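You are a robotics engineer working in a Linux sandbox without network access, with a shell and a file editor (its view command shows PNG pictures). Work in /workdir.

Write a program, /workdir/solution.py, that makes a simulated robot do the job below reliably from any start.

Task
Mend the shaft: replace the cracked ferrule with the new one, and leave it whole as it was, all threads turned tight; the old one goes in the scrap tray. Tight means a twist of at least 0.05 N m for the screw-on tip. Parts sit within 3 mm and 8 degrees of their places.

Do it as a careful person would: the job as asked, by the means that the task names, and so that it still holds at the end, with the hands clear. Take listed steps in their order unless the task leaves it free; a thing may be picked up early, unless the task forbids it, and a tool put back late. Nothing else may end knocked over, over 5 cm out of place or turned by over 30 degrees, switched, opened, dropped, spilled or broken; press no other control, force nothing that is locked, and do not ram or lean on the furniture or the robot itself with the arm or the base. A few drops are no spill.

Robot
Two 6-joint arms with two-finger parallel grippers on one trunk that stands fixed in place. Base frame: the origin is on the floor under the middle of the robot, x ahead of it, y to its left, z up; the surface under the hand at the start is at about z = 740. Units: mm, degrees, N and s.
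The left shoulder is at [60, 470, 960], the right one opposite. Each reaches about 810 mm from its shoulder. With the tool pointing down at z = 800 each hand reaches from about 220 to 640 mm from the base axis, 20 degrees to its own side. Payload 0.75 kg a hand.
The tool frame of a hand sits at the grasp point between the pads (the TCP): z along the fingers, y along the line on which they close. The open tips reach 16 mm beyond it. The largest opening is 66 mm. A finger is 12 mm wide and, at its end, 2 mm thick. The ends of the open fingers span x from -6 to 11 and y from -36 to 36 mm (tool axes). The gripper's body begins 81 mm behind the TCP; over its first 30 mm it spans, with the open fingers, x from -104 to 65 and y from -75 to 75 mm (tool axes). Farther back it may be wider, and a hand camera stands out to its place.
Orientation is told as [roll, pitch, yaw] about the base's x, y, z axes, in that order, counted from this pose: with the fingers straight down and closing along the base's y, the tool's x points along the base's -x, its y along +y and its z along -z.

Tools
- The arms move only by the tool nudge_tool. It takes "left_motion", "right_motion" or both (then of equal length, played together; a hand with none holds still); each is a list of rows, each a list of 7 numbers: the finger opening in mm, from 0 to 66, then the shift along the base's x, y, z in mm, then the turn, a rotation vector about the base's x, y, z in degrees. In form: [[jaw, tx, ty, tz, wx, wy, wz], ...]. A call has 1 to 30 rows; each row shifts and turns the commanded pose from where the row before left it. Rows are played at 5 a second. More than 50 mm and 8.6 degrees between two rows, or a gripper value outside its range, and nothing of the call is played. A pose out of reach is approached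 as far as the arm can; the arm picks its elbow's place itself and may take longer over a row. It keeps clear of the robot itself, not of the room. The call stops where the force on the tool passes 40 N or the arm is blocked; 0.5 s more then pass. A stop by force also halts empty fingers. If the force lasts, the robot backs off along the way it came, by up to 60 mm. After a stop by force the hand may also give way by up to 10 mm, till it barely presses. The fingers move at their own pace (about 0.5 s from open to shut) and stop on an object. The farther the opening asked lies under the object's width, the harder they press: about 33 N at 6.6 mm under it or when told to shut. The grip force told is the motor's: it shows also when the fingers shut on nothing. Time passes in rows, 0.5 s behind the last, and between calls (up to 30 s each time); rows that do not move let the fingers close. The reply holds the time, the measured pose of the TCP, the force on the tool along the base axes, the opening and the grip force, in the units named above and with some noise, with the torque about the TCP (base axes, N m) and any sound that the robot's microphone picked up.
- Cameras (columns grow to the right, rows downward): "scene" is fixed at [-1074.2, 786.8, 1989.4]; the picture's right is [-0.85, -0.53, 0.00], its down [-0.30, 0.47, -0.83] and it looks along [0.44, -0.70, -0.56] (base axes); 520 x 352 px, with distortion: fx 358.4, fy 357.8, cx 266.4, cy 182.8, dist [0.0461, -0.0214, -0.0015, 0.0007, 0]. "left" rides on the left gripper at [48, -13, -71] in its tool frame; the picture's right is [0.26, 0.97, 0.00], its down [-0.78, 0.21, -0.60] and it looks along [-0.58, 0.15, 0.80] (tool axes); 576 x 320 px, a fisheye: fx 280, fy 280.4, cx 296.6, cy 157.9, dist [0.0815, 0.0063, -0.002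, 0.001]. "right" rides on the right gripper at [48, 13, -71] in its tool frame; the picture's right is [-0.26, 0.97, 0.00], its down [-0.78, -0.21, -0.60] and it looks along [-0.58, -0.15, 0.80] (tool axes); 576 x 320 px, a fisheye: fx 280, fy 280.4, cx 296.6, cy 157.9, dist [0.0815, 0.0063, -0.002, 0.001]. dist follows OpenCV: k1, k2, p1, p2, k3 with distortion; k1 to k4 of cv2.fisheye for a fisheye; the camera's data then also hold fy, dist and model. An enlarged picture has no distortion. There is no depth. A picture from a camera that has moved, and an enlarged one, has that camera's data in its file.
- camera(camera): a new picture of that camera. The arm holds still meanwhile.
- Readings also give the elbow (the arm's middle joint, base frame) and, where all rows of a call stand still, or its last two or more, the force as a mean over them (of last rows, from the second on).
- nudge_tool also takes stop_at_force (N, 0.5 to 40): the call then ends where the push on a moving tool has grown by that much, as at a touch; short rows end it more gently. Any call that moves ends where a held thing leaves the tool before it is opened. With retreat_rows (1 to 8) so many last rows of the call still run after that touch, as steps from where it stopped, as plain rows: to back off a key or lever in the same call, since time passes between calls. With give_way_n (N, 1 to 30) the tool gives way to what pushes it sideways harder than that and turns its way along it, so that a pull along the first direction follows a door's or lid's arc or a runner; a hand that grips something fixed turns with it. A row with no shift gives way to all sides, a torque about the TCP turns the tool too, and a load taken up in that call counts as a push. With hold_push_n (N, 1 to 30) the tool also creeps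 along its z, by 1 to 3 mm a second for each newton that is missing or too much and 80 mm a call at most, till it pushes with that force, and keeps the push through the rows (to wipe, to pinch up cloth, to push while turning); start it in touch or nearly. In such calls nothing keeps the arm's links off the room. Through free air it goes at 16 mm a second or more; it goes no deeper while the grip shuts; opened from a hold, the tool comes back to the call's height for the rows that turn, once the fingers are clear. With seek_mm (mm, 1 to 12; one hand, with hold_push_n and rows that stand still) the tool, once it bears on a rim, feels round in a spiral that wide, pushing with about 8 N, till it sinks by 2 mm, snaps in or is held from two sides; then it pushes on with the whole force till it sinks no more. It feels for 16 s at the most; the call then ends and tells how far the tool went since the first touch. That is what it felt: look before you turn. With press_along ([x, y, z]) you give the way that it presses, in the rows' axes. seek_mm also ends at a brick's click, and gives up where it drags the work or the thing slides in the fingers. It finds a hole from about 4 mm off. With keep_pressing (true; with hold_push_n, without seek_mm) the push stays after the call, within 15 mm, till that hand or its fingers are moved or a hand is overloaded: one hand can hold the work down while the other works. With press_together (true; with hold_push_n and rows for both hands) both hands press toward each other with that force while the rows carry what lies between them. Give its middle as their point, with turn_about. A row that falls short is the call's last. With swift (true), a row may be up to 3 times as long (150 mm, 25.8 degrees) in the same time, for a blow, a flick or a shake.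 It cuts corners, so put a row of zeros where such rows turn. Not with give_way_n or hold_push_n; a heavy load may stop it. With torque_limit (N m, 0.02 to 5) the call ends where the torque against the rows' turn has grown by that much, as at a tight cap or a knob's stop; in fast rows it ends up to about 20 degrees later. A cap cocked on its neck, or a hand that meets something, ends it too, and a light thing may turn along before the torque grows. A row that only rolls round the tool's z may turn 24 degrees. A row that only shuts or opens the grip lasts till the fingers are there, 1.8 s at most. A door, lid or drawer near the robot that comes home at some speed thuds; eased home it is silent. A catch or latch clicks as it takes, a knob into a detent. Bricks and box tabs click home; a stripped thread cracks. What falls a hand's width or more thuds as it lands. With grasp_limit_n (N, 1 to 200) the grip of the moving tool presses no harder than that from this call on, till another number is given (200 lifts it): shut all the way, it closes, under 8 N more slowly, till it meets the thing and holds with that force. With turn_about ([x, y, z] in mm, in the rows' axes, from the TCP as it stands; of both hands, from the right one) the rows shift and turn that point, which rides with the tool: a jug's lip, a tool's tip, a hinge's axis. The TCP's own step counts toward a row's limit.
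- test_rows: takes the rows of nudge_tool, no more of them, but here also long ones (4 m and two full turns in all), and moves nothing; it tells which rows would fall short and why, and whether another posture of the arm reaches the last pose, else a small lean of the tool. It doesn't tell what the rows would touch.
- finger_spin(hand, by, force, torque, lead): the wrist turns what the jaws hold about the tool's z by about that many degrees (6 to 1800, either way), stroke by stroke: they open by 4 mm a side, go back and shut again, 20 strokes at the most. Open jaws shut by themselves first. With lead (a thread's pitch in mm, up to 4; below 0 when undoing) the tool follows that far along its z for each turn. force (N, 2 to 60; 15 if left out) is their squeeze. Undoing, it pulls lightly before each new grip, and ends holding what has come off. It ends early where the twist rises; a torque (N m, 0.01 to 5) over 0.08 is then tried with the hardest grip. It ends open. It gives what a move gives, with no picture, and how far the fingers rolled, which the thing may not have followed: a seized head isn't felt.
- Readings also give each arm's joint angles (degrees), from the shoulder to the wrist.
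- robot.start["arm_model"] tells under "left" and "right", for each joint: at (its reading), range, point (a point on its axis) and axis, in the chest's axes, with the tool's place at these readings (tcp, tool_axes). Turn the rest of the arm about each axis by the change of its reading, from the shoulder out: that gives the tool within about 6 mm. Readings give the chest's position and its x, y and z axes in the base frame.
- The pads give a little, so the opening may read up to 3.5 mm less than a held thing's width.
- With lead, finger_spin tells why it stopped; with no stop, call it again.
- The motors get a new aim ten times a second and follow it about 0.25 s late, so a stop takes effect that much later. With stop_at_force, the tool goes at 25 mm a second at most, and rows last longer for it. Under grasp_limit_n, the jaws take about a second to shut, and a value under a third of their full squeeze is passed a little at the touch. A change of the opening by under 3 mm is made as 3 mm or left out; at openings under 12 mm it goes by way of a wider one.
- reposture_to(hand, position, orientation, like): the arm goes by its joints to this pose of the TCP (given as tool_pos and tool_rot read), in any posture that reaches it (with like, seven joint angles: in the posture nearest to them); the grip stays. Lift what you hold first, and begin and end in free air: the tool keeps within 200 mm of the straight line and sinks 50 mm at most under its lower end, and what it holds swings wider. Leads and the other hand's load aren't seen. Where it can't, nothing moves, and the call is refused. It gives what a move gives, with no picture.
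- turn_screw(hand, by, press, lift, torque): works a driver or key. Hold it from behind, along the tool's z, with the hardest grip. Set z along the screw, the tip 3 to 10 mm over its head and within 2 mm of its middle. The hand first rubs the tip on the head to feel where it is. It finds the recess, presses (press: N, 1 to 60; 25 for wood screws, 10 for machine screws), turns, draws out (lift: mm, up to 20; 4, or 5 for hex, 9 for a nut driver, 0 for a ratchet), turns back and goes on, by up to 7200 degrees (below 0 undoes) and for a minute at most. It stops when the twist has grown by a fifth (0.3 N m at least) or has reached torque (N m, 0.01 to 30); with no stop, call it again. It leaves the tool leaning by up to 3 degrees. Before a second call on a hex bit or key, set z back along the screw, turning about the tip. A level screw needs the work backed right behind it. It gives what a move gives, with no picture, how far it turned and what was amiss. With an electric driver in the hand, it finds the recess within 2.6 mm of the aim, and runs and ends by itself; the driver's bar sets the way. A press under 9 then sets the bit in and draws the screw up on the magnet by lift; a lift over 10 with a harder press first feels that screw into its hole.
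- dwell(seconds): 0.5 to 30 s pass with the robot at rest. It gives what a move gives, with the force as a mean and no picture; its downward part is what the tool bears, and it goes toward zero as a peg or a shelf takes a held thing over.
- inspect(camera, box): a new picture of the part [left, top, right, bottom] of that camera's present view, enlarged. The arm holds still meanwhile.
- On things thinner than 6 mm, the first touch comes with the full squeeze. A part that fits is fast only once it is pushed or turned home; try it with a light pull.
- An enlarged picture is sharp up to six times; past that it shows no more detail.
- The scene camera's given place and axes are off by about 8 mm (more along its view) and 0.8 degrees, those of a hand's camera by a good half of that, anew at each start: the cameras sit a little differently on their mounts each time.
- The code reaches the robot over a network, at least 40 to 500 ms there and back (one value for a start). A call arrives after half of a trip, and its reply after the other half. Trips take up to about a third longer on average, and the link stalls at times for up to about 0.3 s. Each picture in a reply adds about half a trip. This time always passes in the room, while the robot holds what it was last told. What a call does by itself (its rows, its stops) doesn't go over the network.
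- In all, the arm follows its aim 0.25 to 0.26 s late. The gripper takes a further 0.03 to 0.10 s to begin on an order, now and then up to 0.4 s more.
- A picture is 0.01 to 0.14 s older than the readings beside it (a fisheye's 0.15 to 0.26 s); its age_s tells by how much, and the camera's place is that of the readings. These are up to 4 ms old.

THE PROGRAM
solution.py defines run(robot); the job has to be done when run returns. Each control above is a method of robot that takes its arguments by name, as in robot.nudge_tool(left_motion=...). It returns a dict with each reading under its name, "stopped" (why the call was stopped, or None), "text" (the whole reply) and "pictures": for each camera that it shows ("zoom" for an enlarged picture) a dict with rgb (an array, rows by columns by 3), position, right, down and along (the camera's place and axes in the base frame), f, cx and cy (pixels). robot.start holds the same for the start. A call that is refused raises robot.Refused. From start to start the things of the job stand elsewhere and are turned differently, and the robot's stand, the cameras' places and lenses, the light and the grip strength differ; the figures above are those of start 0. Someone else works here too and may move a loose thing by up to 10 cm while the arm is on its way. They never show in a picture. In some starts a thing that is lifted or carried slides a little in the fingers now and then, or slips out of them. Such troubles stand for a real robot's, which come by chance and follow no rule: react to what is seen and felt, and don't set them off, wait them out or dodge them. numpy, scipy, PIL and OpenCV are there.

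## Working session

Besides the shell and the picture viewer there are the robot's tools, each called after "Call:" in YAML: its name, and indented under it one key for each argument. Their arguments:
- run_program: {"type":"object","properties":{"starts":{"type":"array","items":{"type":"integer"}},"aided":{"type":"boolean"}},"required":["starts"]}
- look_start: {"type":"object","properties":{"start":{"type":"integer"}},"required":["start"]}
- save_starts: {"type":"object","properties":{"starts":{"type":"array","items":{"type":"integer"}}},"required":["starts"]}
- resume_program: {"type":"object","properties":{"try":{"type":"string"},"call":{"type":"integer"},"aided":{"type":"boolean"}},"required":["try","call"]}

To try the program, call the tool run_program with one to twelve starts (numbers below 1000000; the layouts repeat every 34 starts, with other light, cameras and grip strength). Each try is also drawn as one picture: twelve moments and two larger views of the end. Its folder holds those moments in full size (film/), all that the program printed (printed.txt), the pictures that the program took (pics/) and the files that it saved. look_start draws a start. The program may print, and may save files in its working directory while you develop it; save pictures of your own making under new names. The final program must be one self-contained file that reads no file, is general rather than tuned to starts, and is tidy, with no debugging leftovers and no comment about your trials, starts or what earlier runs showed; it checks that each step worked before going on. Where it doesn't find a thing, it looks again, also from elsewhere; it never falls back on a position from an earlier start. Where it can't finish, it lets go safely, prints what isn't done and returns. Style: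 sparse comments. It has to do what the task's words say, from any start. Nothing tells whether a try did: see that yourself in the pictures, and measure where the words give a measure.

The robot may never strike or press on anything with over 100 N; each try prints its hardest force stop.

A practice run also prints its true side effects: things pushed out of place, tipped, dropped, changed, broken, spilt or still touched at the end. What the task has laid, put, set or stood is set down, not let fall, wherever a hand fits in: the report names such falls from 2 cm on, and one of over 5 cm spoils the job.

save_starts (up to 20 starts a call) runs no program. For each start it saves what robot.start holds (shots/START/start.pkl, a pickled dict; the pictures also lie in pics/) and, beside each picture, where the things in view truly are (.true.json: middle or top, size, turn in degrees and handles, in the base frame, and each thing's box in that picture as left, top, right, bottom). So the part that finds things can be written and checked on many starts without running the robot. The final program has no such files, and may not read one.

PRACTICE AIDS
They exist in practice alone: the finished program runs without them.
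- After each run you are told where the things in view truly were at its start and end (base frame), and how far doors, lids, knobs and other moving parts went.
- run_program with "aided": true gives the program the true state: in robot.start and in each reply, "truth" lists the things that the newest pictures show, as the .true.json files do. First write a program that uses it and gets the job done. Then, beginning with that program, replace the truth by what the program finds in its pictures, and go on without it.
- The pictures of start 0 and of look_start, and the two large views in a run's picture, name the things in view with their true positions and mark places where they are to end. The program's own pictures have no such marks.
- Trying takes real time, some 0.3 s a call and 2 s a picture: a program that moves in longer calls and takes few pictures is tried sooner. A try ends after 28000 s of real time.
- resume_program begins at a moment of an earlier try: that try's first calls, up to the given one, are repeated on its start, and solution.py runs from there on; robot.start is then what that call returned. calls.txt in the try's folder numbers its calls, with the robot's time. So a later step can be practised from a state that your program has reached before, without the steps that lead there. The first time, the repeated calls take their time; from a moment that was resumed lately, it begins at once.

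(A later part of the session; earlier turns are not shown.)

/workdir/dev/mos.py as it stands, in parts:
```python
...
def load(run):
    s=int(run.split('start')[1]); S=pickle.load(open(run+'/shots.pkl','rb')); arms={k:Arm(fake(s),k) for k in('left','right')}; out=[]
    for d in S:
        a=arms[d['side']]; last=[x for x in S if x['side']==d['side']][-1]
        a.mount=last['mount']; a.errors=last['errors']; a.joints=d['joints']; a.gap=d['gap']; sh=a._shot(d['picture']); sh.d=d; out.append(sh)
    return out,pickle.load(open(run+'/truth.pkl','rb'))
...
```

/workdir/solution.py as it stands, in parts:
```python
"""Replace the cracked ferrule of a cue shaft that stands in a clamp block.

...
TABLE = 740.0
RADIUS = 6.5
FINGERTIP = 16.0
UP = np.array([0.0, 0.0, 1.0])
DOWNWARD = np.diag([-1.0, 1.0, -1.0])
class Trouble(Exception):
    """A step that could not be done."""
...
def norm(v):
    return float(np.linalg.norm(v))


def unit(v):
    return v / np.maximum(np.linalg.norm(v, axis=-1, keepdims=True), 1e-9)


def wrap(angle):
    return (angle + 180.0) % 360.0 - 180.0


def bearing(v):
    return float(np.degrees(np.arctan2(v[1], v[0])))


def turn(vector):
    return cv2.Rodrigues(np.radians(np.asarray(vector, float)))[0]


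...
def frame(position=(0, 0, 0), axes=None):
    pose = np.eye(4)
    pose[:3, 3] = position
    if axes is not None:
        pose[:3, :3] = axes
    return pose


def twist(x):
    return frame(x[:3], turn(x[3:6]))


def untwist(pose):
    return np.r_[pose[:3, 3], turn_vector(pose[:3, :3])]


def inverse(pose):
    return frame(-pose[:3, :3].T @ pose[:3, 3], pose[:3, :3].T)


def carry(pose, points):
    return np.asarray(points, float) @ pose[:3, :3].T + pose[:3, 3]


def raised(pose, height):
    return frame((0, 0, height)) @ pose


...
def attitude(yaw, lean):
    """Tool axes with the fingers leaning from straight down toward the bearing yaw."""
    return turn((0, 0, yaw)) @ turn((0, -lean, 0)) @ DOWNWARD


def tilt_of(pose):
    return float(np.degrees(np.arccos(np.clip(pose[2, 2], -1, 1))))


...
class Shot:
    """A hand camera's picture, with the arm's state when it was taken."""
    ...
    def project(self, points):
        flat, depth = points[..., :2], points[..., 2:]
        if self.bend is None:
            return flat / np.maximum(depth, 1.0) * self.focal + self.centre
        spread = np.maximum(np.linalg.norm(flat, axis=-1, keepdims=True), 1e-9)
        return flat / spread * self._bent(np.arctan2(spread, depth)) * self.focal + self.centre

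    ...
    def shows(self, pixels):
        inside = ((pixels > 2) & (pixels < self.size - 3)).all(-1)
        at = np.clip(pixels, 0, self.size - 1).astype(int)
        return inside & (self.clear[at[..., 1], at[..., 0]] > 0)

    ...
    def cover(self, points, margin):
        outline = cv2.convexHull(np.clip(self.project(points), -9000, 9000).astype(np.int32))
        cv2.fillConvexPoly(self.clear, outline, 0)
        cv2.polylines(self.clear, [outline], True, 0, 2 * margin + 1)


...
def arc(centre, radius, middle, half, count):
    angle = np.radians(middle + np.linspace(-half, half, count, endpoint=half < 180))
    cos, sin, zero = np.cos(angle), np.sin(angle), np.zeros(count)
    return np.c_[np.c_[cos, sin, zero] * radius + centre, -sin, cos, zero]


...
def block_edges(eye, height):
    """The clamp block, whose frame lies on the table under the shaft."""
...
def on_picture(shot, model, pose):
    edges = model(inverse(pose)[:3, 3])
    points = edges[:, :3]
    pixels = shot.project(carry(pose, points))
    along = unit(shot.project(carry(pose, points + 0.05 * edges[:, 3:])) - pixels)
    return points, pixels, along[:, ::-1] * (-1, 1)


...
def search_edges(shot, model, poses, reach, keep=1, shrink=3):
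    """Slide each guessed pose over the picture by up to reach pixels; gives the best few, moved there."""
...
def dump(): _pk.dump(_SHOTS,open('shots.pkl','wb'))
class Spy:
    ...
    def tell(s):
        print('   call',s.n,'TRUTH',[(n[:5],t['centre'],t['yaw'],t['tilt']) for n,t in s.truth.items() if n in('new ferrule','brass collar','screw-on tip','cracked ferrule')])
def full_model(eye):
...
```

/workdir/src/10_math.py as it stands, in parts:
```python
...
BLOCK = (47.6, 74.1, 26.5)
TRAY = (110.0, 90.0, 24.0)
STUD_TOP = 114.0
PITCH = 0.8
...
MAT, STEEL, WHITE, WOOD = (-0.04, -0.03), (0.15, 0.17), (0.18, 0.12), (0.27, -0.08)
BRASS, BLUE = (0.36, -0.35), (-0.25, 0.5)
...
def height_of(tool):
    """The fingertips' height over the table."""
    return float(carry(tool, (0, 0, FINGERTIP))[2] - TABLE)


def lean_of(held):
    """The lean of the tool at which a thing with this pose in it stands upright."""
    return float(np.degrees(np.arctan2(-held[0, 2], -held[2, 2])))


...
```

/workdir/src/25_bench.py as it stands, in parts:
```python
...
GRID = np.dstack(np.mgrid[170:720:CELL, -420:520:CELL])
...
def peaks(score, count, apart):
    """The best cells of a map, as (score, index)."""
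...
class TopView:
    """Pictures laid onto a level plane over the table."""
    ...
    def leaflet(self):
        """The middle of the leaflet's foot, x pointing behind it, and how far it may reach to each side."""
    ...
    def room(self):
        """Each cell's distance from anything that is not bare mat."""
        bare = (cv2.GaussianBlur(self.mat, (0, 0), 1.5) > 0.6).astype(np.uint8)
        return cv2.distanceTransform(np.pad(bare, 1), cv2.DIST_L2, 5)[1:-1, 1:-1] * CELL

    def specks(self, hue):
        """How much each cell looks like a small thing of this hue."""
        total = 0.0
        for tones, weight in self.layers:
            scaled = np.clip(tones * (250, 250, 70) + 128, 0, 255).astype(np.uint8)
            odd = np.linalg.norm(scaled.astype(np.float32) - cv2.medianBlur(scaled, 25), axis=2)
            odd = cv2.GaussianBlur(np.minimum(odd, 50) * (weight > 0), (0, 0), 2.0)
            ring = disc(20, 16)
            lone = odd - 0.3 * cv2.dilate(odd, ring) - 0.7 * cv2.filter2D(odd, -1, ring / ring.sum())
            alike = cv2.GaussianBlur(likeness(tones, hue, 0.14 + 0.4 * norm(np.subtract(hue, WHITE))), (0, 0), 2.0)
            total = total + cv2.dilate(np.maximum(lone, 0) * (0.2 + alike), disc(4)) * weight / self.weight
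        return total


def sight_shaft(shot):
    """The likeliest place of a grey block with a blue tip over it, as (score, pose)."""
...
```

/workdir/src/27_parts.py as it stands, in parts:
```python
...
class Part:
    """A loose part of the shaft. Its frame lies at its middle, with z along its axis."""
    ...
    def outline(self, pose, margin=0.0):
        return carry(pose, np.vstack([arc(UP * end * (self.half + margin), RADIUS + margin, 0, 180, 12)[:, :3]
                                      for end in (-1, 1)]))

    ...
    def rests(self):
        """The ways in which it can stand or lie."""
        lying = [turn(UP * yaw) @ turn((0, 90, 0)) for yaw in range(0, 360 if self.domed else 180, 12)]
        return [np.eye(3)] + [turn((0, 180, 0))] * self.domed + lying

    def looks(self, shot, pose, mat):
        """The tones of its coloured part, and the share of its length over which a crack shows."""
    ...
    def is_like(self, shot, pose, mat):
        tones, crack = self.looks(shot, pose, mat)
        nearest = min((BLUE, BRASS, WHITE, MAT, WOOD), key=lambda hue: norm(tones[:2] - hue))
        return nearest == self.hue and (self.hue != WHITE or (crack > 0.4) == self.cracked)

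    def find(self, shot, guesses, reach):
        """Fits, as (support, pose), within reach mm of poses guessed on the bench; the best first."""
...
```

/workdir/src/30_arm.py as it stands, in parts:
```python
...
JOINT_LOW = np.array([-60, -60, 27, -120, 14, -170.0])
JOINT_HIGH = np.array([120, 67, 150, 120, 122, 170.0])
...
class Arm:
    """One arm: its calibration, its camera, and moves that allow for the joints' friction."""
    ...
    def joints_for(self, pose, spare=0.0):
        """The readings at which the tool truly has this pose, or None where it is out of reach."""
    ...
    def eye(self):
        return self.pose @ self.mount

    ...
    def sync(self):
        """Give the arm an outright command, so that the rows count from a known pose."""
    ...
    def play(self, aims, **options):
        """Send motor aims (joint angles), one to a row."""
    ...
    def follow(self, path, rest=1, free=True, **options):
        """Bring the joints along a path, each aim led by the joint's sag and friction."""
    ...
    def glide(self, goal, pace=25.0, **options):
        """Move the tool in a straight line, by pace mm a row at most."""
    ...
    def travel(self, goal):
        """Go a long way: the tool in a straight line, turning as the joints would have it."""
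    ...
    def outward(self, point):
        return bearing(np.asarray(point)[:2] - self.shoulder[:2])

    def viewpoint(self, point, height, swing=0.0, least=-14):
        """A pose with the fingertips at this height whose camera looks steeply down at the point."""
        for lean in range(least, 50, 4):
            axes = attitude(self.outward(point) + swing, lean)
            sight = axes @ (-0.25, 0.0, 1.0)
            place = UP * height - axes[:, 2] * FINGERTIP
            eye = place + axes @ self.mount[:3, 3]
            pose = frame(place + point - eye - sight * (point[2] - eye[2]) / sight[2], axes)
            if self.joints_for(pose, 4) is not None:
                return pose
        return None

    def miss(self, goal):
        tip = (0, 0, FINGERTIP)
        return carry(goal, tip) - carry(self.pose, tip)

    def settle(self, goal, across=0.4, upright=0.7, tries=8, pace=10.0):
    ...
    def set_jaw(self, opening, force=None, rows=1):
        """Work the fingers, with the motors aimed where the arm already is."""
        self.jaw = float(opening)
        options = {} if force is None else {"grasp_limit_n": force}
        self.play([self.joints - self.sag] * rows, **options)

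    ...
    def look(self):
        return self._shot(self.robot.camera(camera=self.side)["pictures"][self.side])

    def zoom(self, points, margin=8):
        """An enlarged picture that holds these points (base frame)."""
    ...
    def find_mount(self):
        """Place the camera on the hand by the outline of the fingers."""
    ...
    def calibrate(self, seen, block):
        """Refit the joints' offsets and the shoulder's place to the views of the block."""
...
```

```bash
cd /workdir && cat > src/35_plan.py <<'EOF'
# ---------------------------------------------------------------- planning

CRUISE = 155.0
GRIP_OPENING = 26.0
LEANS = (-35, 45)
YAWS = range(-180, 180, 15)
FINGER_BOXES = [(-1.2 - 0.36 * d, 8.7 + 0.23 * d, 14.8 + 0.42 * d, 16 - d, 22 - d) for d in range(6, 50, 6)]
BODY_BOXES = [(-25, 30, 39, -81, -32), (-22, 22, 76, -110, -81), (-112, -20, 24, -140, -94),
              (20, 70, 28, -95, -62), (-35, 35, 35, -230, -105)]
HAND_LOW, HAND_HIGH = np.array([((x0, -y, z0), (x1, y, z1)) for x0, x1, y, z0, z1 in FINGER_BOXES + BODY_BOXES]).swapaxes(0, 1)


def aloft(tool):
    return raised(tool, max(0.0, CRUISE - height_of(tool)))


def rim(size):
    corners = np.array([(1, 1, 2), (1, -1, 2), (-1, -1, 2), (-1, 1, 2)]) * size / 2
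    return np.vstack([np.linspace(a, b, 14, endpoint=False) for a, b in zip(corners, np.roll(corners, 1, 0))])


def cheapest(options):
    return min(options, key=lambda option: option[0], default=(np.inf, None))


def grip_pose(part, yaw, lean):
    """The tool's pose with the part between the ends of the pads."""
    standing = part.pose[2, 2] > 0.5
    across = np.interp(abs(lean), (0, 25), (0.2, 3.7)) if part.domed and standing else 3.7
    pose = frame(part.pose[:3, 3], attitude(yaw, lean)) @ frame((-across, 0, 2 - FINGERTIP))
    lowest = carry(pose, [(-1.2, 0, FINGERTIP), (8.6, 0, FINGERTIP)])[:, 2].min()
    return raised(pose, TABLE + part.foot() + (max(2.3, part.half - 3.5) if standing else 2.3) - lowest)


class Bench:
    """What stands on the bench, and the grips and placings that keep clear of it."""

    def __init__(self, parts):
        self.parts = parts
        self.block = self.tray = self.leaflet = self.room = self.mat = None

    def seat(self, part):
        return frame(carry(self.block, UP * (part.seat + part.half)))

    def is_shaft(self, point):
        return norm(point[:2] - self.block[:2, 3]) < 4

    def obstacles(self, part, point):
        points = [carry(self.block, rim(BLOCK))]
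        if not self.is_shaft(point):
            points += [carry(self.block, arc(UP * z, RADIUS + 1, 0, 180, 5)[:, :3]) for z in range(30, 127, 8)]
        if self.tray is not None:
            points.append(carry(self.tray, rim(TRAY)))
        points += [other.outline(other.pose) for other in self.parts
                   if other is not part and other.pose is not None and not other.mounted]
        return np.vstack(points)

    def before_leaflet(self, points):
        """How far each point is from the leaflet, which leans back from its foot."""
        if self.leaflet is None:
            return np.full(np.shape(points)[:-1], np.inf)
        x, y, z = np.moveaxis(carry(inverse(self.leaflet[0]), points), -1, 0)
        return np.maximum(0.59 * z - 0.81 * x - 6, abs(y) - self.leaflet[1])

    def strain(self, arm, tool, obstacles):
        """The cost of a tool pose: high near obstacles and joint limits, infinite where it cannot be."""
        joints = arm.joints_for(tool, 3)
        if joints is None or arm.joints_for(aloft(tool), 2) is None:
            return np.inf
        local = carry(inverse(tool), obstacles)[:, None]
        gap = np.linalg.norm(local - np.clip(local, HAND_LOW, HAND_HIGH), axis=2).min()
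        corners = carry(tool, [np.where(pick, HAND_LOW, HAND_HIGH) for pick in np.ndindex(2, 2, 2)])
        gap = min(gap, self.before_leaflet(corners).min(), 2 * (corners[:, -len(BODY_BOXES):, 2].min() - TABLE))
        spare = np.minimum(joints - JOINT_LOW, JOINT_HIGH - joints)
        return 100 / gap + (15 / spare).sum() + abs(joints[5]) / 100 if gap > 1 else np.inf

    def placing(self, arm, part, held, point):
        """The best way, as (cost, tool pose), to set a held part down at a point, upright if it can be."""
        obstacles, options = self.obstacles(part, point), []
        for quarter in (0, 1, -1, 2):
            wanted = wrap(lean_of(held) + 90 * quarter)
            wrong = abs(quarter) if part.domed else quarter % 2
            lean = wanted if self.is_shaft(point) else np.clip(wanted, *LEANS)
            if abs(wanted - lean) > 16 or self.is_shaft(point) and (wrong or not -8 < lean < 36):
                continue
            for yaw in YAWS:
                axes = attitude(yaw, lean)
                tool = frame(point + UP * part.depth(axes @ held[:3, :3]) - axes @ held[:3, 3], axes)
                options.append((self.strain(arm, tool, obstacles) + 100 * wrong + abs(wanted - lean), tool))
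        return cheapest(options)

    def grip(self, arm, part, point, liked=10):
        """The best grip, as (cost, tool pose), that lets the part be set down at the point."""
        obstacles, options = self.obstacles(part, part.pose[:3, 3]), []
        along = bearing(part.pose[:, 2])
        groups = [YAWS] if abs(part.pose[2, 2]) > 0.5 else [[along], [along + 180]]
        for lean in {liked, *range(0 if part.pose[2, 2] > 0.5 else LEANS[0], LEANS[1] + 1, 5)}:
            for yaws in groups:
                tools = [grip_pose(part, yaw, lean) for yaw in yaws]
                cost, tool = cheapest([(self.strain(arm, tool, obstacles), tool) for tool in tools])
                if cost < np.inf:
                    cost += self.placing(arm, part, inverse(tool) @ part.pose, point)[0]
                    options.append((cost + abs(lean - liked) * (0.3 if part.domed else 0.1), tool))
        return cheapest(options)

    def spots(self, arms):
        """Bare places on the mat within these arms' reach, the best first."""
        score = np.minimum(self.room, 40) - 0.1 * abs(np.linalg.norm(GRID - self.block[:2, 3], axis=2) - 110)
        score[self.room < 20] = -np.inf
        for arm in arms:
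            score -= 0.2 * np.maximum(abs(np.linalg.norm(GRID - arm.shoulder[:2], axis=2) - 440) - 90, 0)
        for part in self.parts:
            if part.pose is not None:
                score[np.linalg.norm(GRID - part.pose[:2, 3], axis=2) < 55] = -np.inf
        return [np.r_[GRID[cell], TABLE] for value, cell in peaks(score, 6, 30) if value > -np.inf]

    def stance(self, arm, tip):
        """The least lean at which the hand can swing round the tip, and the first and last yaw of that swing."""
        for lean in (0, *range(6, 37, 3)):
            half = 55 if lean else 120
            yaws = arm.outward(tip.pose[:3, 3]) + np.linspace(-half, half, 5)
            if all(arm.joints_for(aloft(grip_pose(tip, yaw, lean)), 3) is not None for yaw in yaws):
                return lean, yaws[0], yaws[-1]
        raise Trouble("the shaft is out of reach")


EOF
cat > src/40_job.py <<'EOF'
# ---------------------------------------------------------------- the job

SQUEEZE = 20
TOUCH = 5.0


class Job:
    def __init__(self, robot):
        self.arms = [Arm(robot, side) for side in ("left", "right")]
        self.old = Part("cracked ferrule", 80, 20, 4.35, WHITE)
        self.new = Part("new ferrule", 80, 20, 4.35, WHITE)
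        self.collar = Part("collar", 100, 8, 2.75, BRASS)
        self.tip = Part("tip", 108, 12, 2.75, BLUE)
        self.parts = [self.old, self.new, self.collar, self.tip]
        self.bench = Bench(self.parts)
        self.arm = self.worker = self.stance = None

    # ---- moving about

    def rise(self):
        if self.arm.height < CRUISE - 10:
            self.arm.glide(aloft(self.arm.pose), 20)

    def go(self, goal, jaw=None):
        """Up, across and down."""
        arm = self.arm
        if norm(arm.miss(goal)[:2]) > 12 or norm(untwist(inverse(arm.pose) @ goal)[3:]) > 20:
            self.rise()
            arm.jaw = arm.jaw if jaw is None else jaw
            arm.travel(aloft(goal))
        arm.jaw = arm.jaw if jaw is None else jaw
        if norm(arm.miss(goal)) > 4 and min(arm.height, height_of(goal)) < CRUISE - 1 or norm(arm.miss(goal)) > 15:
            arm.glide(goal, 15)

    def use(self, arm):
        """Hand the bench over to this arm."""
        if arm is self.arm:
            return
        if self.arm:
            self.rise()
        for other in self.arms:
            if other is not arm:
                other.travel(frame(other.shoulder + (220, -50 * other.sign, 100), DOWNWARD))
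        self.arm = arm
        if not arm.sightings:
            self.learn()

    # ---- looking

    def level(self):
        return max([80] + [part.seat + 2 * part.half for part in self.parts if part.mounted])

    def fit_block(self, block, wide=False):
        """A close picture of the block, the block's pose in the camera and the support for it."""
        arm, level = self.arm, self.level()
        shot = arm.zoom(carry(block, np.r_[rim((40, 66, 25)), rim((15, 15, 126))]), 25 if wide else 4)
        if arm.load:
            shot.cover(arm.load.outline(arm.pose @ arm.held, 0.7), 2)

        def model(eye):
            return block_edges(eye, level)

        guess = inverse(arm.eye) @ block
        if wide:
            guesses = [frame(unit(guess[:3, 3]) * depth) @ guess @ twist([0, 0, 25, x, y, z]) @ frame(-25 * UP)
                       for depth in (-8, 8) for x in (-3, 0, 3) for y in (-3, 0, 3) for z in (-4, 0, 4)]
            fits = [fit_edges(shot, model, pose, [15, 15, 15, 5, 5, 5], (16, 12, 8, 5, 3, 2))
                    for pose in search_edges(shot, model, guesses, 130, keep=4, shrink=4)]
        else:
            fits = [fit_edges(shot, model, pose, [4, 4, 4, 1, 1, 1], anchor=guess)
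                    for pose in [guess] + search_edges(shot, model, [guess], 40)]
        return (shot, *max(fits, key=lambda fit: fit[1]))

    def see_block(self):
        """Look at the block and true the arm on it."""
        for wide in (False, True):
            shot, seen, support = self.fit_block(self.bench.block, wide)
            if support > 0.6:
                self.arm.calibrate(seen, self.bench.block)
                shot.eye = self.bench.block @ inverse(seen)
                return shot
        raise Trouble("the clamp block is not in sight")

    def learn(self):
        """Calibrate the arm in use on its fingertips and on the block, seen from three sides."""
        arm, bench = self.arm, self.bench
        middle = carry(bench.block, 70 * UP)
        for swing in (0, 35, -35, 70, -70):
            self.go(arm.viewpoint(middle, 175, swing, 6), 40)
            if not arm.find_mount():
                continue
            guess = sight_shaft(arm.look())[1]
            _, seen, support = self.fit_block(frame(guess[:3, 3], bench.block[:3, :3]), wide=True)
            if support > 0.65:
                break
        else:
            raise Trouble("the shaft was not found")
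        if arm is self.worker:
            found = arm.eye @ seen
            bench.block = frame((*found[:2, 3], TABLE), turn(UP * bearing(found[:, 0])))
        arm.calibrate(seen, bench.block)
        for swing in (50, -50):
            self.go(arm.viewpoint(carry(bench.block, 70 * UP), CRUISE, swing, 20))
            self.see_block()

    def survey(self, centre, span, count):
        """Pictures that together cover the bench round a centre."""
        arm, bench = self.arm, self.bench
        cells = np.array([(x, y, TABLE) for x, y in GRID[::14, ::14].reshape(-1, 2)])
        cells = cells[(abs(cells - centre)[:, :2].max(1) < span) & (abs(cells[:, 0] - 400) < 190)
                      & (bench.before_leaflet(cells) > -10)]
        poses = [frame((x, y, TABLE + 260), attitude(arm.outward((x, y)) + arm.sign * swing, lean))
                 for x in (290, 360, 430) for y in centre[1] + np.arange(-240, 241, 60)
                 for swing in (-30, 0, 30, 60) for lean in (-22, -6)]
        poses = [pose for pose in poses if arm.joints_for(pose, 4) is not None and arm.sign * pose[1, 3] > -150]
        if not arm.load:
            self.rise()
            arm.set_jaw(66)
        lens, gains = arm.look(), []
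        for pose in poses:
            local = carry(inverse(pose @ arm.mount), cells)
            gains.append(lens.shows(lens.project(local)) * (310 / np.linalg.norm(local, axis=1)) ** 3)
        have, shots = np.zeros(len(cells)), []
        for _ in range(min(count, len(poses))):
            best = int(np.sqrt(have + np.array(gains)).sum(1).argmax())
            have += gains.pop(best)
            self.go(poses.pop(best))
            shots.append(arm.look())
            shots[-1].cover(carry(bench.block, np.r_[rim((18, 18, 30)), rim((18, 18, 124))]), 2)
            if arm.load:
                shots[-1].cover(arm.load.outline(arm.pose @ arm.held, 1), 2)
        return shots

    def map_bench(self, count=6):
        """Find the tray, the leaflet and the bare mat."""
        bench = self.bench
        shots = self.survey(bench.block[:3, 3], 300, count)
        mats = [mat for mat in map(Shot.mat_colour, shots) if mat is not None]
        if not mats:
            raise Trouble("the bench mat was not found")
        bench.mat = np.median(mats, 0)
        ground = TopView(shots, 3)
        bench.leaflet, bench.room = ground.leaflet() or bench.leaflet, ground.room()
        score, tray = TopView(shots, 15).tray()
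        bench.tray = tray if score > 0.5 else None
        return shots

    def view_of(self, point):
        """A pose from which the shaft does not hide the point."""
        arm, options = self.arm, []
        for swing in (0, 45, -45):
            pose = arm.viewpoint(point, CRUISE, swing, 4)
            sight = np.linspace(point, carry(pose, arm.mount[:3, 3]), 40)
            sight = sight[sight[:, 2] < TABLE + 125] - self.bench.block[:3, 3]
            options.append((-min(np.linalg.norm(sight[:, :2], axis=1).min(), 35), pose))
        return cheapest(options)[1]

    def examine(self, part, point):
        """Look closely for the part round a point on the bench."""
        self.go(self.view_of(point), 50)
        shot = self.arm.zoom(point + rim((56, 56, 0)))
        for support, pose in part.find(shot, [frame(point, axes) for axes in part.rests()], 22):
            if support > 0.6 and part.is_like(shot, pose, self.bench.mat):
                part.pose = pose
                return True
        return False

    def search(self, part, shots):
        """Examine the specks of the part's colour that these pictures show."""
        bench, view = self.bench, TopView(shots, 4 + part.half)
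        cells = np.dstack([GRID, np.full(GRID.shape[:2], TABLE + 4 + part.half)])
        score = view.specks(part.hue) * view.bounds() * (bench.before_leaflet(cells) > 0)
        score[(abs(carry(inverse(bench.block), cells)[..., :2]) - np.divide(BLOCK[:2], 2)).max(2) < 5] *= 0.3
        if bench.tray is not None:
            score[abs((abs(carry(inverse(bench.tray), cells)[..., :2]) - np.divide(TRAY[:2], 2)).max(2)) < 9] *= 0.4
        return any(self.examine(part, cells[cell]) for value, cell in peaks(score, 8, 20) if value > 0)

    def locate(self, part):
        """Find a loose part: where it was last, else anywhere on the bench."""
        self.use(self.worker)
        if part.pose is not None and self.examine(part, part.pose[:3, 3]):
            return
        part.pose = None
        for arm, count in ((self.worker, 7), (self.worker, 14), *((arm, 10) for arm in self.arms if arm is not self.worker)):
            self.use(arm)
            if self.search(part, self.map_bench(count)):
                return
        raise Trouble("the %s was not found" % part.name)

    def lift_on_shaft(self, part, shot, low, high):
        """How far over its seat the picture shows the part on the shaft, or None."""
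        seat = inverse(shot.eye) @ self.bench.seat(part)
        fits = [fit_edges(shot, part.edges, seat @ frame(UP * lift), (0.1, 0.1, 2, 0.1, 0.1, 0.01), (8, 5, 3, 2))
                for lift in np.arange(low, high + 0.1, 1.0)]
        seen, support = max(fits, key=lambda fit: fit[1])
        return float((inverse(seat) @ seen)[2, 3]) if support > 0.5 else None

    def see_held(self):
        """Refit the pose of the part in the fingers."""
        arm, part = self.arm, self.arm.load
        shot = arm.zoom(part.outline(arm.pose @ arm.held, 4))
        shot.clear = cv2.dilate(shot.clear, np.ones((7, 7), np.uint8))
        back, lean = inverse(arm.mount), lean_of(arm.held)
        guesses = [back @ frame(arm.held[:3, 3] * (1, 0, 1), attitude(0, lean + change).T) for change in (0, -5, 5, -10, 10)]
        fits = []
        for slid in guesses[:1] + search_edges(shot, part.edges, guesses, 90, keep=3):
            held = arm.mount @ slid
            guess = back @ frame(held[:3, 3], attitude(0, lean_of(held)).T)
            fits.append(fit_edges(shot, part.edges, guess, (3, 0.3, 3, 0.05, 0.7, 0.01)))
        seen, support = max(fits, key=lambda fit: fit[1] + 0.05 * (fit is fits[0]))
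        if support > 0.4:
            arm.held = arm.mount @ seen
        return support > 0.4

    # ---- handling

    def shut(self, part, squeeze=SQUEEZE):
        arm = self.arm
        arm.set_jaw(0, squeeze)
        if not 9 < arm.gap < 14.5:
            raise Trouble("the fingers missed the %s" % part.name)

    def hold(self, part):
        arm = self.arm
        held = inverse(arm.pose) @ part.pose
        arm.load, arm.held = part, frame(held[:3, 3] * (1, 0, 1), attitude(0, lean_of(held)).T)

    def let_go(self):
        arm = self.arm
        if arm.load:
            arm.load.pose, arm.load = arm.pose @ arm.held, None
        arm.set_jaw(GRIP_OPENING - 3)

    def lower(self, goal, step, beyond):
        """Step straight down to the goal and a little beyond; gives the height left at the first touch, or None."""
        arm = self.arm
        forces = [arm.force[2]]
        for height in np.arange(-arm.miss(goal)[2] - step, -beyond - step, -step):
            arm.glide(raised(goal, height), 1.5, free=False)
            if arm.force[2] - min(np.median(forces), 3) > TOUCH:
                return -arm.miss(goal)[2]
            forces.append(arm.force[2])
        return None

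    def pick(self, part, tool):
        """Take a part from the bench, steering by the camera on the way down."""
        arm = self.arm
        grip = inverse(part.pose) @ tool
        for height in (55, 2 * part.depth(part.pose) + 6):
            self.go(raised(part.pose @ grip, height), 40)
            shot = arm.zoom(part.outline(part.pose, 8))
            support, pose = part.find(shot, [part.pose], 8)[0]
            if support < 0.45:
                raise Trouble("the %s is no longer where it was" % part.name)
            part.pose = pose
        arm.jaw = GRIP_OPENING
        arm.settle(raised(part.pose @ grip, height - 3), 1.0, 2.0, 3)
        arm.glide(raised(part.pose @ grip, 3), 5)
        arm.settle(part.pose @ grip, 0.7, 0.7, 6)
        self.shut(part)
        self.hold(part)
        part.pose = None
        self.rise()
        self.see_held()

    def set_down(self, point):
        arm = self.arm
        part = arm.load
        cost, tool = self.bench.placing(arm, part, arm.held, point)
        if cost == np.inf:
            raise Trouble("there is no way to set the %s down" % part.name)
        self.go(raised(tool, 14))
        self.see_held()
        foot = tool @ arm.held
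        tool = raised(tool, point[2] + part.depth(foot) - foot[2, 3])
        arm.glide(raised(tool, 6), 3)
        self.lower(tool, 1.5, 5)
        self.let_go()
        arm.glide(raised(arm.pose, 22), 6)

    def park(self, part):
        """Stand a loose part on the mat where the working arm can take it well."""
        options = []
        for arm in self.arms:
            for rank, spot in enumerate(self.bench.spots({arm, self.worker})):
                cost, tool = self.bench.grip(arm, part, spot)
                options.append((cost + rank + 15 * (arm is not self.worker), tool, arm, spot))
        if cheapest(options)[0] == np.inf:
            raise Trouble("no hand can get at the %s" % part.name)
        _, tool, arm, spot = cheapest(options)
        self.use(arm)
        self.pick(part, tool)
        self.set_down(spot)

    def fetch(self, part, point):
        """Get a loose part into the working hand so that it can be set upright at the point."""
        for _ in range(4):
            self.locate(part)
            cost, tool = self.bench.grip(self.worker, part, point, self.stance[0] if part.domed else 12)
            if cost < 90:
                self.use(self.worker)
                return self.pick(part, tool)
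            self.park(part)
        raise Trouble("the %s could not be taken up" % part.name)

    def reach_on_shaft(self, part, yaw, lean, low=0.0, high=0.0):
        """Bring the open fingers round a part on the shaft; gives its lift over its seat."""
        arm = self.arm
        self.go(raised(grip_pose(part, yaw, lean), max(16, 128 - part.foot())), GRIP_OPENING)
        lift = self.lift_on_shaft(part, self.see_block(), low, high)
        if lift is None:
            raise Trouble("the %s is not on the shaft" % part.name)
        part.pose = raised(self.bench.seat(part), lift if lift > 0.5 else 0.0)
        arm.glide(raised(grip_pose(part, yaw, lean), 4), 5)
        self.see_block()
        arm.settle(grip_pose(part, yaw, lean), 0.6, 0.6)
        return lift

    def draw_off(self, part):
        """Lift the gripped part straight off the stud."""
        arm = self.arm
        self.hold(part)
        part.mounted, part.pose = False, None
        start = arm.pose
        clear = TABLE + STUD_TOP + 8 + part.half - (start @ arm.held)[2, 3]
        for height in np.linspace(0, clear, int(clear / 7) + 2)[1:]:
            arm.glide(raised(start, height), 2, free=False)
        self.rise()
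        self.see_held()

    def stroke(self, angle, rise=0.0):
        """Swing the hand round the shaft."""
        arm, block = self.arm, self.bench.block
        shares = np.linspace(0, 1, int(abs(angle) / (5 if self.stance[0] else 8.2)) + 2)[1:]
        if self.stance[0]:
            path = [arm.joints_for(block @ twist(share * np.r_[rise * UP, angle * UP]) @ inverse(block) @ arm.pose)
                    for share in shares]
            arm.follow(path, free=False)
        else:
            roll = np.eye(6)[5] * arm.sign * angle
            arm.play([arm.joints_for(raised(arm.pose, share * rise)) + share * roll - arm.sag for share in shares])

    def regrip_tip(self, yaw):
        """Open, swing back to this yaw and shut again; gives the tip's lift."""
        arm, tip = self.arm, self.tip
        arm.set_jaw(GRIP_OPENING - 3)
        middle = (self.stance[1] + self.stance[2]) / 2
        self.stroke(yaw - middle - wrap(bearing(arm.pose[:, 1]) - 90 - middle))
        before = tip.foot() - tip.seat
        lift = self.lift_on_shaft(tip, self.see_block(), before - 2, before + 2)
        if lift is None:
            raise Trouble("the tip is not on the shaft")
        tip.pose = raised(self.bench.seat(tip), lift)
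        arm.settle(grip_pose(tip, yaw, self.stance[0]), 0.7, 0.9, 5)
        return lift

    def unscrew(self):
        arm, tip = self.arm, self.tip
        lean, first, last = self.stance
        lift = self.reach_on_shaft(tip, first, lean, 0, 7)
        for _ in range(int(3600 / (last - first))):
            self.shut(tip)
            rise = PITCH * (last - first) / 360
            self.stroke(last - first, rise)
            tip.pose = raised(tip.pose, rise)
            if lift + rise > 4.2 and self.comes_free():
                return
            lift = self.regrip_tip(first)
        raise Trouble("the tip does not come off")

    def comes_free(self):
        """Try the gripped tip with a light pull."""
        arm, tip = self.arm, self.tip
        start, before = arm.pose, tip.foot() - tip.seat
        for height in np.arange(1.5, 7, 1.0):
            arm.glide(raised(start, height), 1.5, free=False)
            if arm.force[2] < -TOUCH - 1:
                return False
            if -arm.miss(start)[2] > 2.5:
                break
        lift = self.lift_on_shaft(tip, self.see_block(), before, before + 5)
        if lift is not None and lift < before + 1.2:
            return False
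        tip.pose = raised(tip.pose, -arm.miss(start)[2])
        return True

    def put_on(self, part):
        """Lower the held part over the stud; gives its lift over its seat where it came to bear."""
        arm, bench = self.arm, self.bench
        seat = carry(bench.block, UP * part.seat)
        cost, tool = bench.placing(arm, part, arm.held, seat)
        if cost == np.inf:
            raise Trouble("the %s has turned in the fingers" % part.name)
        yaw = self.stance[2] if part.domed else bearing(tool[:, 1]) - 90
        over = STUD_TOP - part.seat

        def goal():
            lean = wrap(2 * lean_of(arm.held)) / 2
            return frame(seat + UP * part.half, attitude(yaw, lean)) @ frame(-arm.held[:3, 3])

        for _ in range(4):
            self.go(raised(goal(), over + 12))
            self.see_held()
            self.see_block()
            arm.settle(raised(goal(), over + 4), 0.5, 1.2, 4)
            self.see_block()
            arm.settle(raised(goal(), over + 2), 0.35, 1.0)
            lift = self.lower(goal(), 1.5, 3)
            if lift is None or lift < (7.5 if part.domed else 3):
                return lift
        raise Trouble("the %s does not go onto the shaft" % part.name)

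    def screw_on(self):
        arm, tip = self.arm, self.tip
        lean, first, last = self.stance
        home = 0
        for _ in range(int(4000 / (last - first))):
            self.stroke(first - last, -PITCH * (last - first) / 360)
            lift = self.regrip_tip(last)
            home += lift < 0.3
            if home > 3:
                return
            self.shut(tip)
        raise Trouble("the tip does not screw home")

    # ---- the steps

    def find_shaft(self):
        sightings = []
        for arm in self.arms:
            arm.sync()
            arm.travel(frame(arm.shoulder + (260, -300 * arm.sign, 60), attitude(-55 * arm.sign, -10)))
            sightings.append(sight_shaft(arm.look()))
        self.bench.block = max(sightings, key=lambda sighting: sighting[0])[1]
        self.worker = min(self.arms, key=lambda arm: norm(arm.shoulder - self.bench.block[:3, 3]) - 15 * arm.sign)
        for part in (self.old, self.collar, self.tip):
            part.mounted = True
        self.use(self.worker)
        for part in (self.old, self.collar, self.tip):
            part.pose = self.bench.seat(part)
        self.stance = self.bench.stance(self.worker, self.tip)

    def take_off(self, part):
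        arm, bench = self.arm, self.bench
        point = carry(bench.tray, 4 * UP) if part.cracked else bench.spots([arm])[0]
        if part.domed:
            self.unscrew()
        else:
            tool = bench.grip(arm, part, point)[1]
            self.reach_on_shaft(part, bearing(tool[:, 1]) - 90, lean_of(inverse(tool)))
            self.shut(part)
        self.draw_off(part)
        self.set_down(point)

    def fit(self, part):
        arm, bench = self.worker, self.bench
        self.fetch(part, carry(bench.block, UP * part.seat))
        lift = self.put_on(part)
        if part.domed:
            arm.load = None
            part.mounted, part.pose = True, raised(bench.seat(part), lift)
            self.screw_on()
        self.let_go()
        part.mounted = True
        arm.glide(raised(arm.pose, 132 - arm.height), 5)
        print(part.name, self.lift_on_shaft(part, self.see_block(), 0, 6))

    def work(self):
        self.find_shaft()
        if not self.search(self.new, self.map_bench()):
            self.locate(self.new)
        for part in (self.tip, self.collar, self.old):
            self.take_off(part)
        for part in (self.new, self.collar, self.tip):
            self.fit(part)
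        self.rise()


def run(robot):
    Job(robot).work()
EOF
python3 - <<'EOF'
p='/workdir/src/25_bench.py'; s=open(p).read()
s=s.replace('''    def specks(self, hue):''','''    def bounds(self):
        """The cells within the mat's outline."""
        inside = np.zeros(GRID.shape[:2], np.uint8)
        return cv2.fillConvexPoly(inside, cv2.convexHull(np.argwhere(self.room().T > 6).astype(np.int32)), 1)

    def specks(self, hue):''')
open(p,'w').write(s)
p='/workdir/src/30_arm.py'; s=open(p).read()
s=s.replace('''            place = UP * height - axes[:, 2] * FINGERTIP''','''            place = UP * (TABLE + height) - axes[:, 2] * FINGERTIP''')
s=s.replace('''                return pose
        return None

    def miss''','''                return pose
        if swing:
            return self.viewpoint(point, height, int(swing / 2), least)
        raise Trouble("a place is out of the %s arm's sight" % self.side)

    def miss''')
s=s.rstrip()+'\n\n\n'
open(p,'w').write(s)
EOF
cat > dev/dbg.py <<'EOF'


# ---- development hooks
import pickle as _pk, sys as _sys, traceback as _tb, time as _time
np.set_printoptions(precision=2,suppress=True,linewidth=200)
_N=[0]; _SHOTS=[]; _LOG=[]; _R=[None]; _D=[0]
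def log(*a): _LOG.append(' '*_D[0]+' '.join(str(np.round(x,2)) if isinstance(x,(float,np.floating)) else str(x) for x in a))
def draw(shot,items,tag):
    im=np.ascontiguousarray(shot.rgb[...,::-1]).astype(np.uint8)
    for (model,pose),c in zip(items,[(0,0,255),(0,255,255),(255,0,255)]):
        _,px,_=on_picture(shot,model,pose)
        for u in px[shot.shows(px)]: cv2.circle(im,tuple(int(v) for v in u*16),14,c,-1,16,4)
    cv2.imwrite('v%03d_%s.jpg'%(_R[0].n,tag),im)
def extra(r):
    return ' | '.join(l for l in r['text'].split('\n') if not l.startswith(('left_','right_','chest','time_s','left joints','right joints','truth')))[:200]
class Spy:
    def __init__(s,r): s._r=r; s.start=r.start; s.Refused=r.Refused; s.truth={t['name']:t for t in r.start.get('truth',[])}; s.n=0; s.fresh=set()
    def __getattr__(s,k):
        f=getattr(s._r,k)
        def g(**kw):
            r=f(**kw); s.n+=1
            if r.get('truth'): s.fresh={t['name'] for t in r['truth']}
            for t in r.get('truth') or []: s.truth[t['name']]=t
            return r
        return g
_NAMES={'tip':'screw-on tip','collar':'brass collar'}
def true_of(job,part):
    n=_NAMES.get(part.name,part.name); t=_R[0].truth.get(n)
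    if t is None or not hasattr(job,'_S'): return None
    return carry(job.bench.block,np.array(t['centre'])-(*job._S,TABLE)),t['tilt'],t['yaw'],n in _R[0].fresh
def versus(job,part,pose):
    t=true_of(job,part)
    return '' if t is None or pose is None else 'ERR %s tilt %s yaw %s%s'%(pose[:3,3]-t[0],t[1],t[2],'' if t[3] else ' stale')
_J=[None]
def hook(cls,name,after=None,before=None):
    f=getattr(cls,name)
    def g(self,*a,**k):
        if before: before(self,*a,**k)
        _D[0]+=bool(before)
        try: r=f(self,*a,**k)
        finally: _D[0]-=bool(before)
        if after: after(self,r,*a,**k)
        return r
    setattr(cls,name,g)
def _note(a,r,reply):
    j=_J[0]; s=a.side
    if j is None: return
    o=j.bench.block[:3,3] if j.bench.block is not None else 0
    log('#%d %.0fs'%(_R[0].n,reply['time_s']),s[0],carry(a.pose,(0,0,16))-o,'y%.0f l%.1f'%(wrap(bearing(a.pose[:,1])-90),lean_of(inverse(a.pose))),'F',a.force,'M',reply[s+'_moment'],'g',a.gap,reply[s+'_grasp_force'],extra(reply))
hook(Arm,'note',_note)
hook(Arm,'_shot',lambda a,r,picture:_SHOTS.append(dict(n=_R[0].n,picture={k:v for k,v in picture.items() if k!='rgb'},joints=a.joints,gap=a.gap,side=a.side,mount=a.mount,errors=a.errors.copy(),held=a.held,load=a.load and a.load.name,block=_J[0].bench.block,truth=dict(_R[0].truth))))
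hook(Arm,'find_mount',lambda a,r:log('MOUNT',r,untwist(a.mount)))
def _fb(j,r,block,wide=False):
    t=frame(110*UP); log('BLOCK #%d'%_R[0].n,'wide'*wide,r[2],untwist(inverse(block@t)@j.arm.eye@r[1]@t))
    if r[2]<.7: draw(r[0],[(lambda e:block_edges(e,j.level()),r[1])],'block')
hook(Job,'fit_block',_fb)
_F=[]
_fe=fit_edges
def fit_edges(shot,model,*a,**k):
    r=_fe(shot,model,*a,**k)
    if not _F or _F[0][0] is not shot or _F[0][1]!=model: _F.clear()
    _F.append((shot,model,*r)); return r
def _best(tag):
    b=max(_F,key=lambda f:f[3]); draw(b[0],[(b[1],b[2])],tag); return b[3]
hook(Part,'find',lambda p,r,shot,g,reach:log('FIND #%d'%_R[0].n,p.name,_best('find'),r[0][1][:3,3],'tilt',tilt_of(r[0][1]),p.looks(shot,r[0][1],_J[0].bench.mat),versus(_J[0],p,r[0][1])))
hook(Job,'see_held',lambda j,r:log('HELD #%d'%_R[0].n,_best('held'),j.arm.held[:3,3],lean_of(j.arm.held),'tilt',tilt_of(j.arm.pose@j.arm.held),versus(j,j.arm.load,j.arm.pose@j.arm.held)))
hook(Job,'lift_on_shaft',lambda j,r,part,*a:log('LIFT #%d'%_R[0].n,part.name,r,'sup',_best('lift'),versus(j,part,raised(j.bench.seat(part),r or 0))))
hook(Job,'hold',lambda j,r,part:log('HOLD',j.arm.held[:3,3],lean_of(j.arm.held)))
def _fmt(v): return v.name if isinstance(v,Part) else v.side if isinstance(v,Arm) else v[:3,3] if isinstance(v,np.ndarray) and v.shape==(4,4) else '..' if isinstance(v,list) else v
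for _n,_f in list(vars(Job).items()):
    if callable(_f) and _n not in('__init__','rise','go','level','fit_block','see_block','see_held','lift_on_shaft','hold','view_of','use','shut','stroke'):
        hook(Job,_n,lambda j,r,*a,_n=_n,**k:r is None or log('<',_n,_fmt(r)),lambda j,*a,_n=_n,**k:log('>',_n,*map(_fmt,a)))
def _init(j,r,robot):
    _J[0]=j
    if 'cracked ferrule' in robot.truth: j._S=robot.truth['cracked ferrule']['centre'][:2]
hook(Job,'__init__',_init)
def _fs(j,r):
    if 'cracked ferrule' in _R[0].truth: j._S=_R[0].truth['cracked ferrule']['centre'][:2]
    log('STANCE',j.stance,j.bench.block[:3,3],bearing(j.bench.block[:,0]),j.arm.errors)
hook(Job,'find_shaft',_fs)
_ti=Trouble.__init__
def _trouble(s,*a): log('TROUBLE',*a); print('#%d'%_R[0].n,'trouble:',*a); _ti(s,*a)
Trouble.__init__=_trouble
_run=run
def run(robot):
    _R[0]=Spy(robot); t=_time.process_time()
    try: _run(_R[0])
    except Exception: print(_tb.format_exc()[-900:])
    finally:
        print('calls',_R[0].n,'sim',max(a.reply['time_s'] for a in _J[0].arms),'cpu',round(_time.process_time()-t))
        open('log.txt','w').write('\n'.join(_LOG)+'\n'); _pk.dump(_SHOTS,open('shots.pkl','wb'))
EOF
cat > dev/mk.sh <<'EOF'
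#!/bin/bash
cd /workdir; cat src/*.py dev/dbg.py $1 > solution.py; python3 -m py_compile solution.py
EOF
dev/mk.sh; python3 - <<'EOF'
import json
for s in range(34):
    T={}
    import glob
    for f in glob.glob(f'/workdir/shots/{s}/pics/*.true.json'):
        for t in json.load(open(f))['things']: T[t['name']]=t
    g=lambda n:[int(v) for v in T[n]['centre']] if n in T else None
    print(s,g('cracked ferrule')[:2],g('new ferrule'),g('scrap tray') and g('scrap tray')[:2],end=' | ' if s%2==0 else '\n')
EOF
```

```text
0 [428, 5] [288, 162, 759] [363, -125] | 1 [428, 55] [336, 122, 759] [412, -65]
2 [378, -45] [455, 48, 750] [328, -203] | 3 [428, 5] [479, 174, 759] [342, -86]
4 [378, 5] [297, 28, 750] [345, -117] | 5 [428, 55] [367, 18, 750] [322, -84]
6 [428, 105] [374, 100, 750] [343, -21] | 7 [428, 155] None [483, -3]
8 [428, -145] [429, 61, 759] [312, -167] | 9 [378, -95] [441, -89, 750] [391, -253]
10 [428, 55] None [314, -74] | 11 [378, -45] [397, 203, 746] [362, -182]
12 [378, 55] [451, 127, 750] [366, -100] | 13 [428, 55] None [332, -86]
14 [428, -45] [308, 164, 759] [345, -153] | 15 [428, -45] [478, 92, 750] [339, -176]
16 [428, 105] [293, 125, 750] [449, 9] | Traceback (most recent call last):
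  File "<stdin>", line 8, in <module>
TypeError: 'NoneType' object is not subscriptable
```

Call:
run_program:
  starts: [6]
  aided: true

```text
start 6: the program ran to its end; ended at 781 s after 408 calls; force stops 0; side effects: fr tip is still touched; picture: runs/022_start6/film.png
truly, at the start (base frame, mm): new ferrule middle [374.0, 100.0, 750.0], turned 44.0 degrees; screw-on tip middle [428.0, 105.0, 854.0], turned -90.0 degrees; cracked ferrule middle [428.0, 105.0, 830.0], turned -90.0 degrees; scrap top [343.0, -21.0, 744.0], turned -83.0 degrees; tip parts board middle [354.0, 242.0, 747.0], turned -90.0 degrees; scrap tray middle [343.0, -21.0, 752.0], turned -83.0 degrees; ferrule leaflet middle [687.0, 118.0, 873.0], turned -106.0 degrees; green tip tin middle [388.0, 500.0, 749.0], turned -90.0 degrees
truly, at the end (base frame, mm): new ferrule middle [428.0, 105.0, 830.0], turned -3.0 degrees; brass collar middle [428.0, 104.0, 844.0], turned -94.0 degrees; screw-on tip middle [428.0, 105.0, 854.0], turned 120.0 degrees; cracked ferrule middle [350.0, -25.0, 754.0], turned -46.0 degrees; scrap top [343.0, -22.0, 744.0], turned -83.0 degrees; tip parts board middle [354.0, 242.0, 747.0], turned -90.0 degrees; scrap tray middle [343.0, -22.0, 752.0], turned -83.0 degrees; ferrule leaflet middle [687.0, 118.0, 873.0], turned -106.0 degrees; green tip tin middle [388.0, 500.0, 749.0], turned -90.0 degrees
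truly, parts that move: card box right back ear turns from 90 (shut) to 0 (open) degrees: 0 at the start, 0 to 0 on the way, 0 at the end; card box right side turns from 90 (shut) to 0 (open) degrees: 0 at the start, 0 to 0 on the way, 0 at the end; card box right lid wing turns from 90 (shut) to 0 (open) degrees: 0 at the start, 0 to 0 on the way, 0 at the end; card box right front ear turns from 90 (shut) to 0 (open) degrees: -0 at the start, -0 to -0 on the way, -0 at the end
new ferrule 0.18365629620508628
collar -0.2445453356082936
#408 trouble: the left arm stopped: stopped in row 17 (left hand): the held thing left the tool; the commanded pose is now the measured one
lf,*a,**k)
           ~^^^^^^^^^^^^^
  File "solution.py", line 1342, in fit
    self.screw_on()
    ~~~~~~~~~~~~~^^
  File "solution.py", line 1400, in g
    try: r=f(self,*a,**k)
           ~^^^^^^^^^^^^^
  File "solution.py", line 1298, in screw_on
    self.stroke(first - last, -PITCH * (last - first) / 360)
    ~~~~~~~~~~~^^^^^^^^^^^^^^^^^^^^^^^^^^^^^^^^^^^^^^^^^^^^^
  File "solution.py", line 1221, in stroke
    arm.play([arm.joints_for(raised(arm.pose, share * rise)) + share * roll - arm.sag for share in shares])
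    ~~~~~~~~^^^^^^^^^^^^^^^^^^^^^^^^^^^^^^^^^^^^^^^^^^^^^^^^^^^^^^^^^^^^^^^^^^^^^^^^^^^^^^^^^^^^^^^^^^^^^^^
  File "solution.py", line 635, in play
    raise Trouble("the %s arm stopped: %s" % (self.side, self.reply["stopped"]))
<run_path>.Trouble: the left arm stopped: stopped in row 17 (left hand): the held thing left the tool; the commanded pose is now the measured one

calls 408 sim 781.1 cpu 19
```

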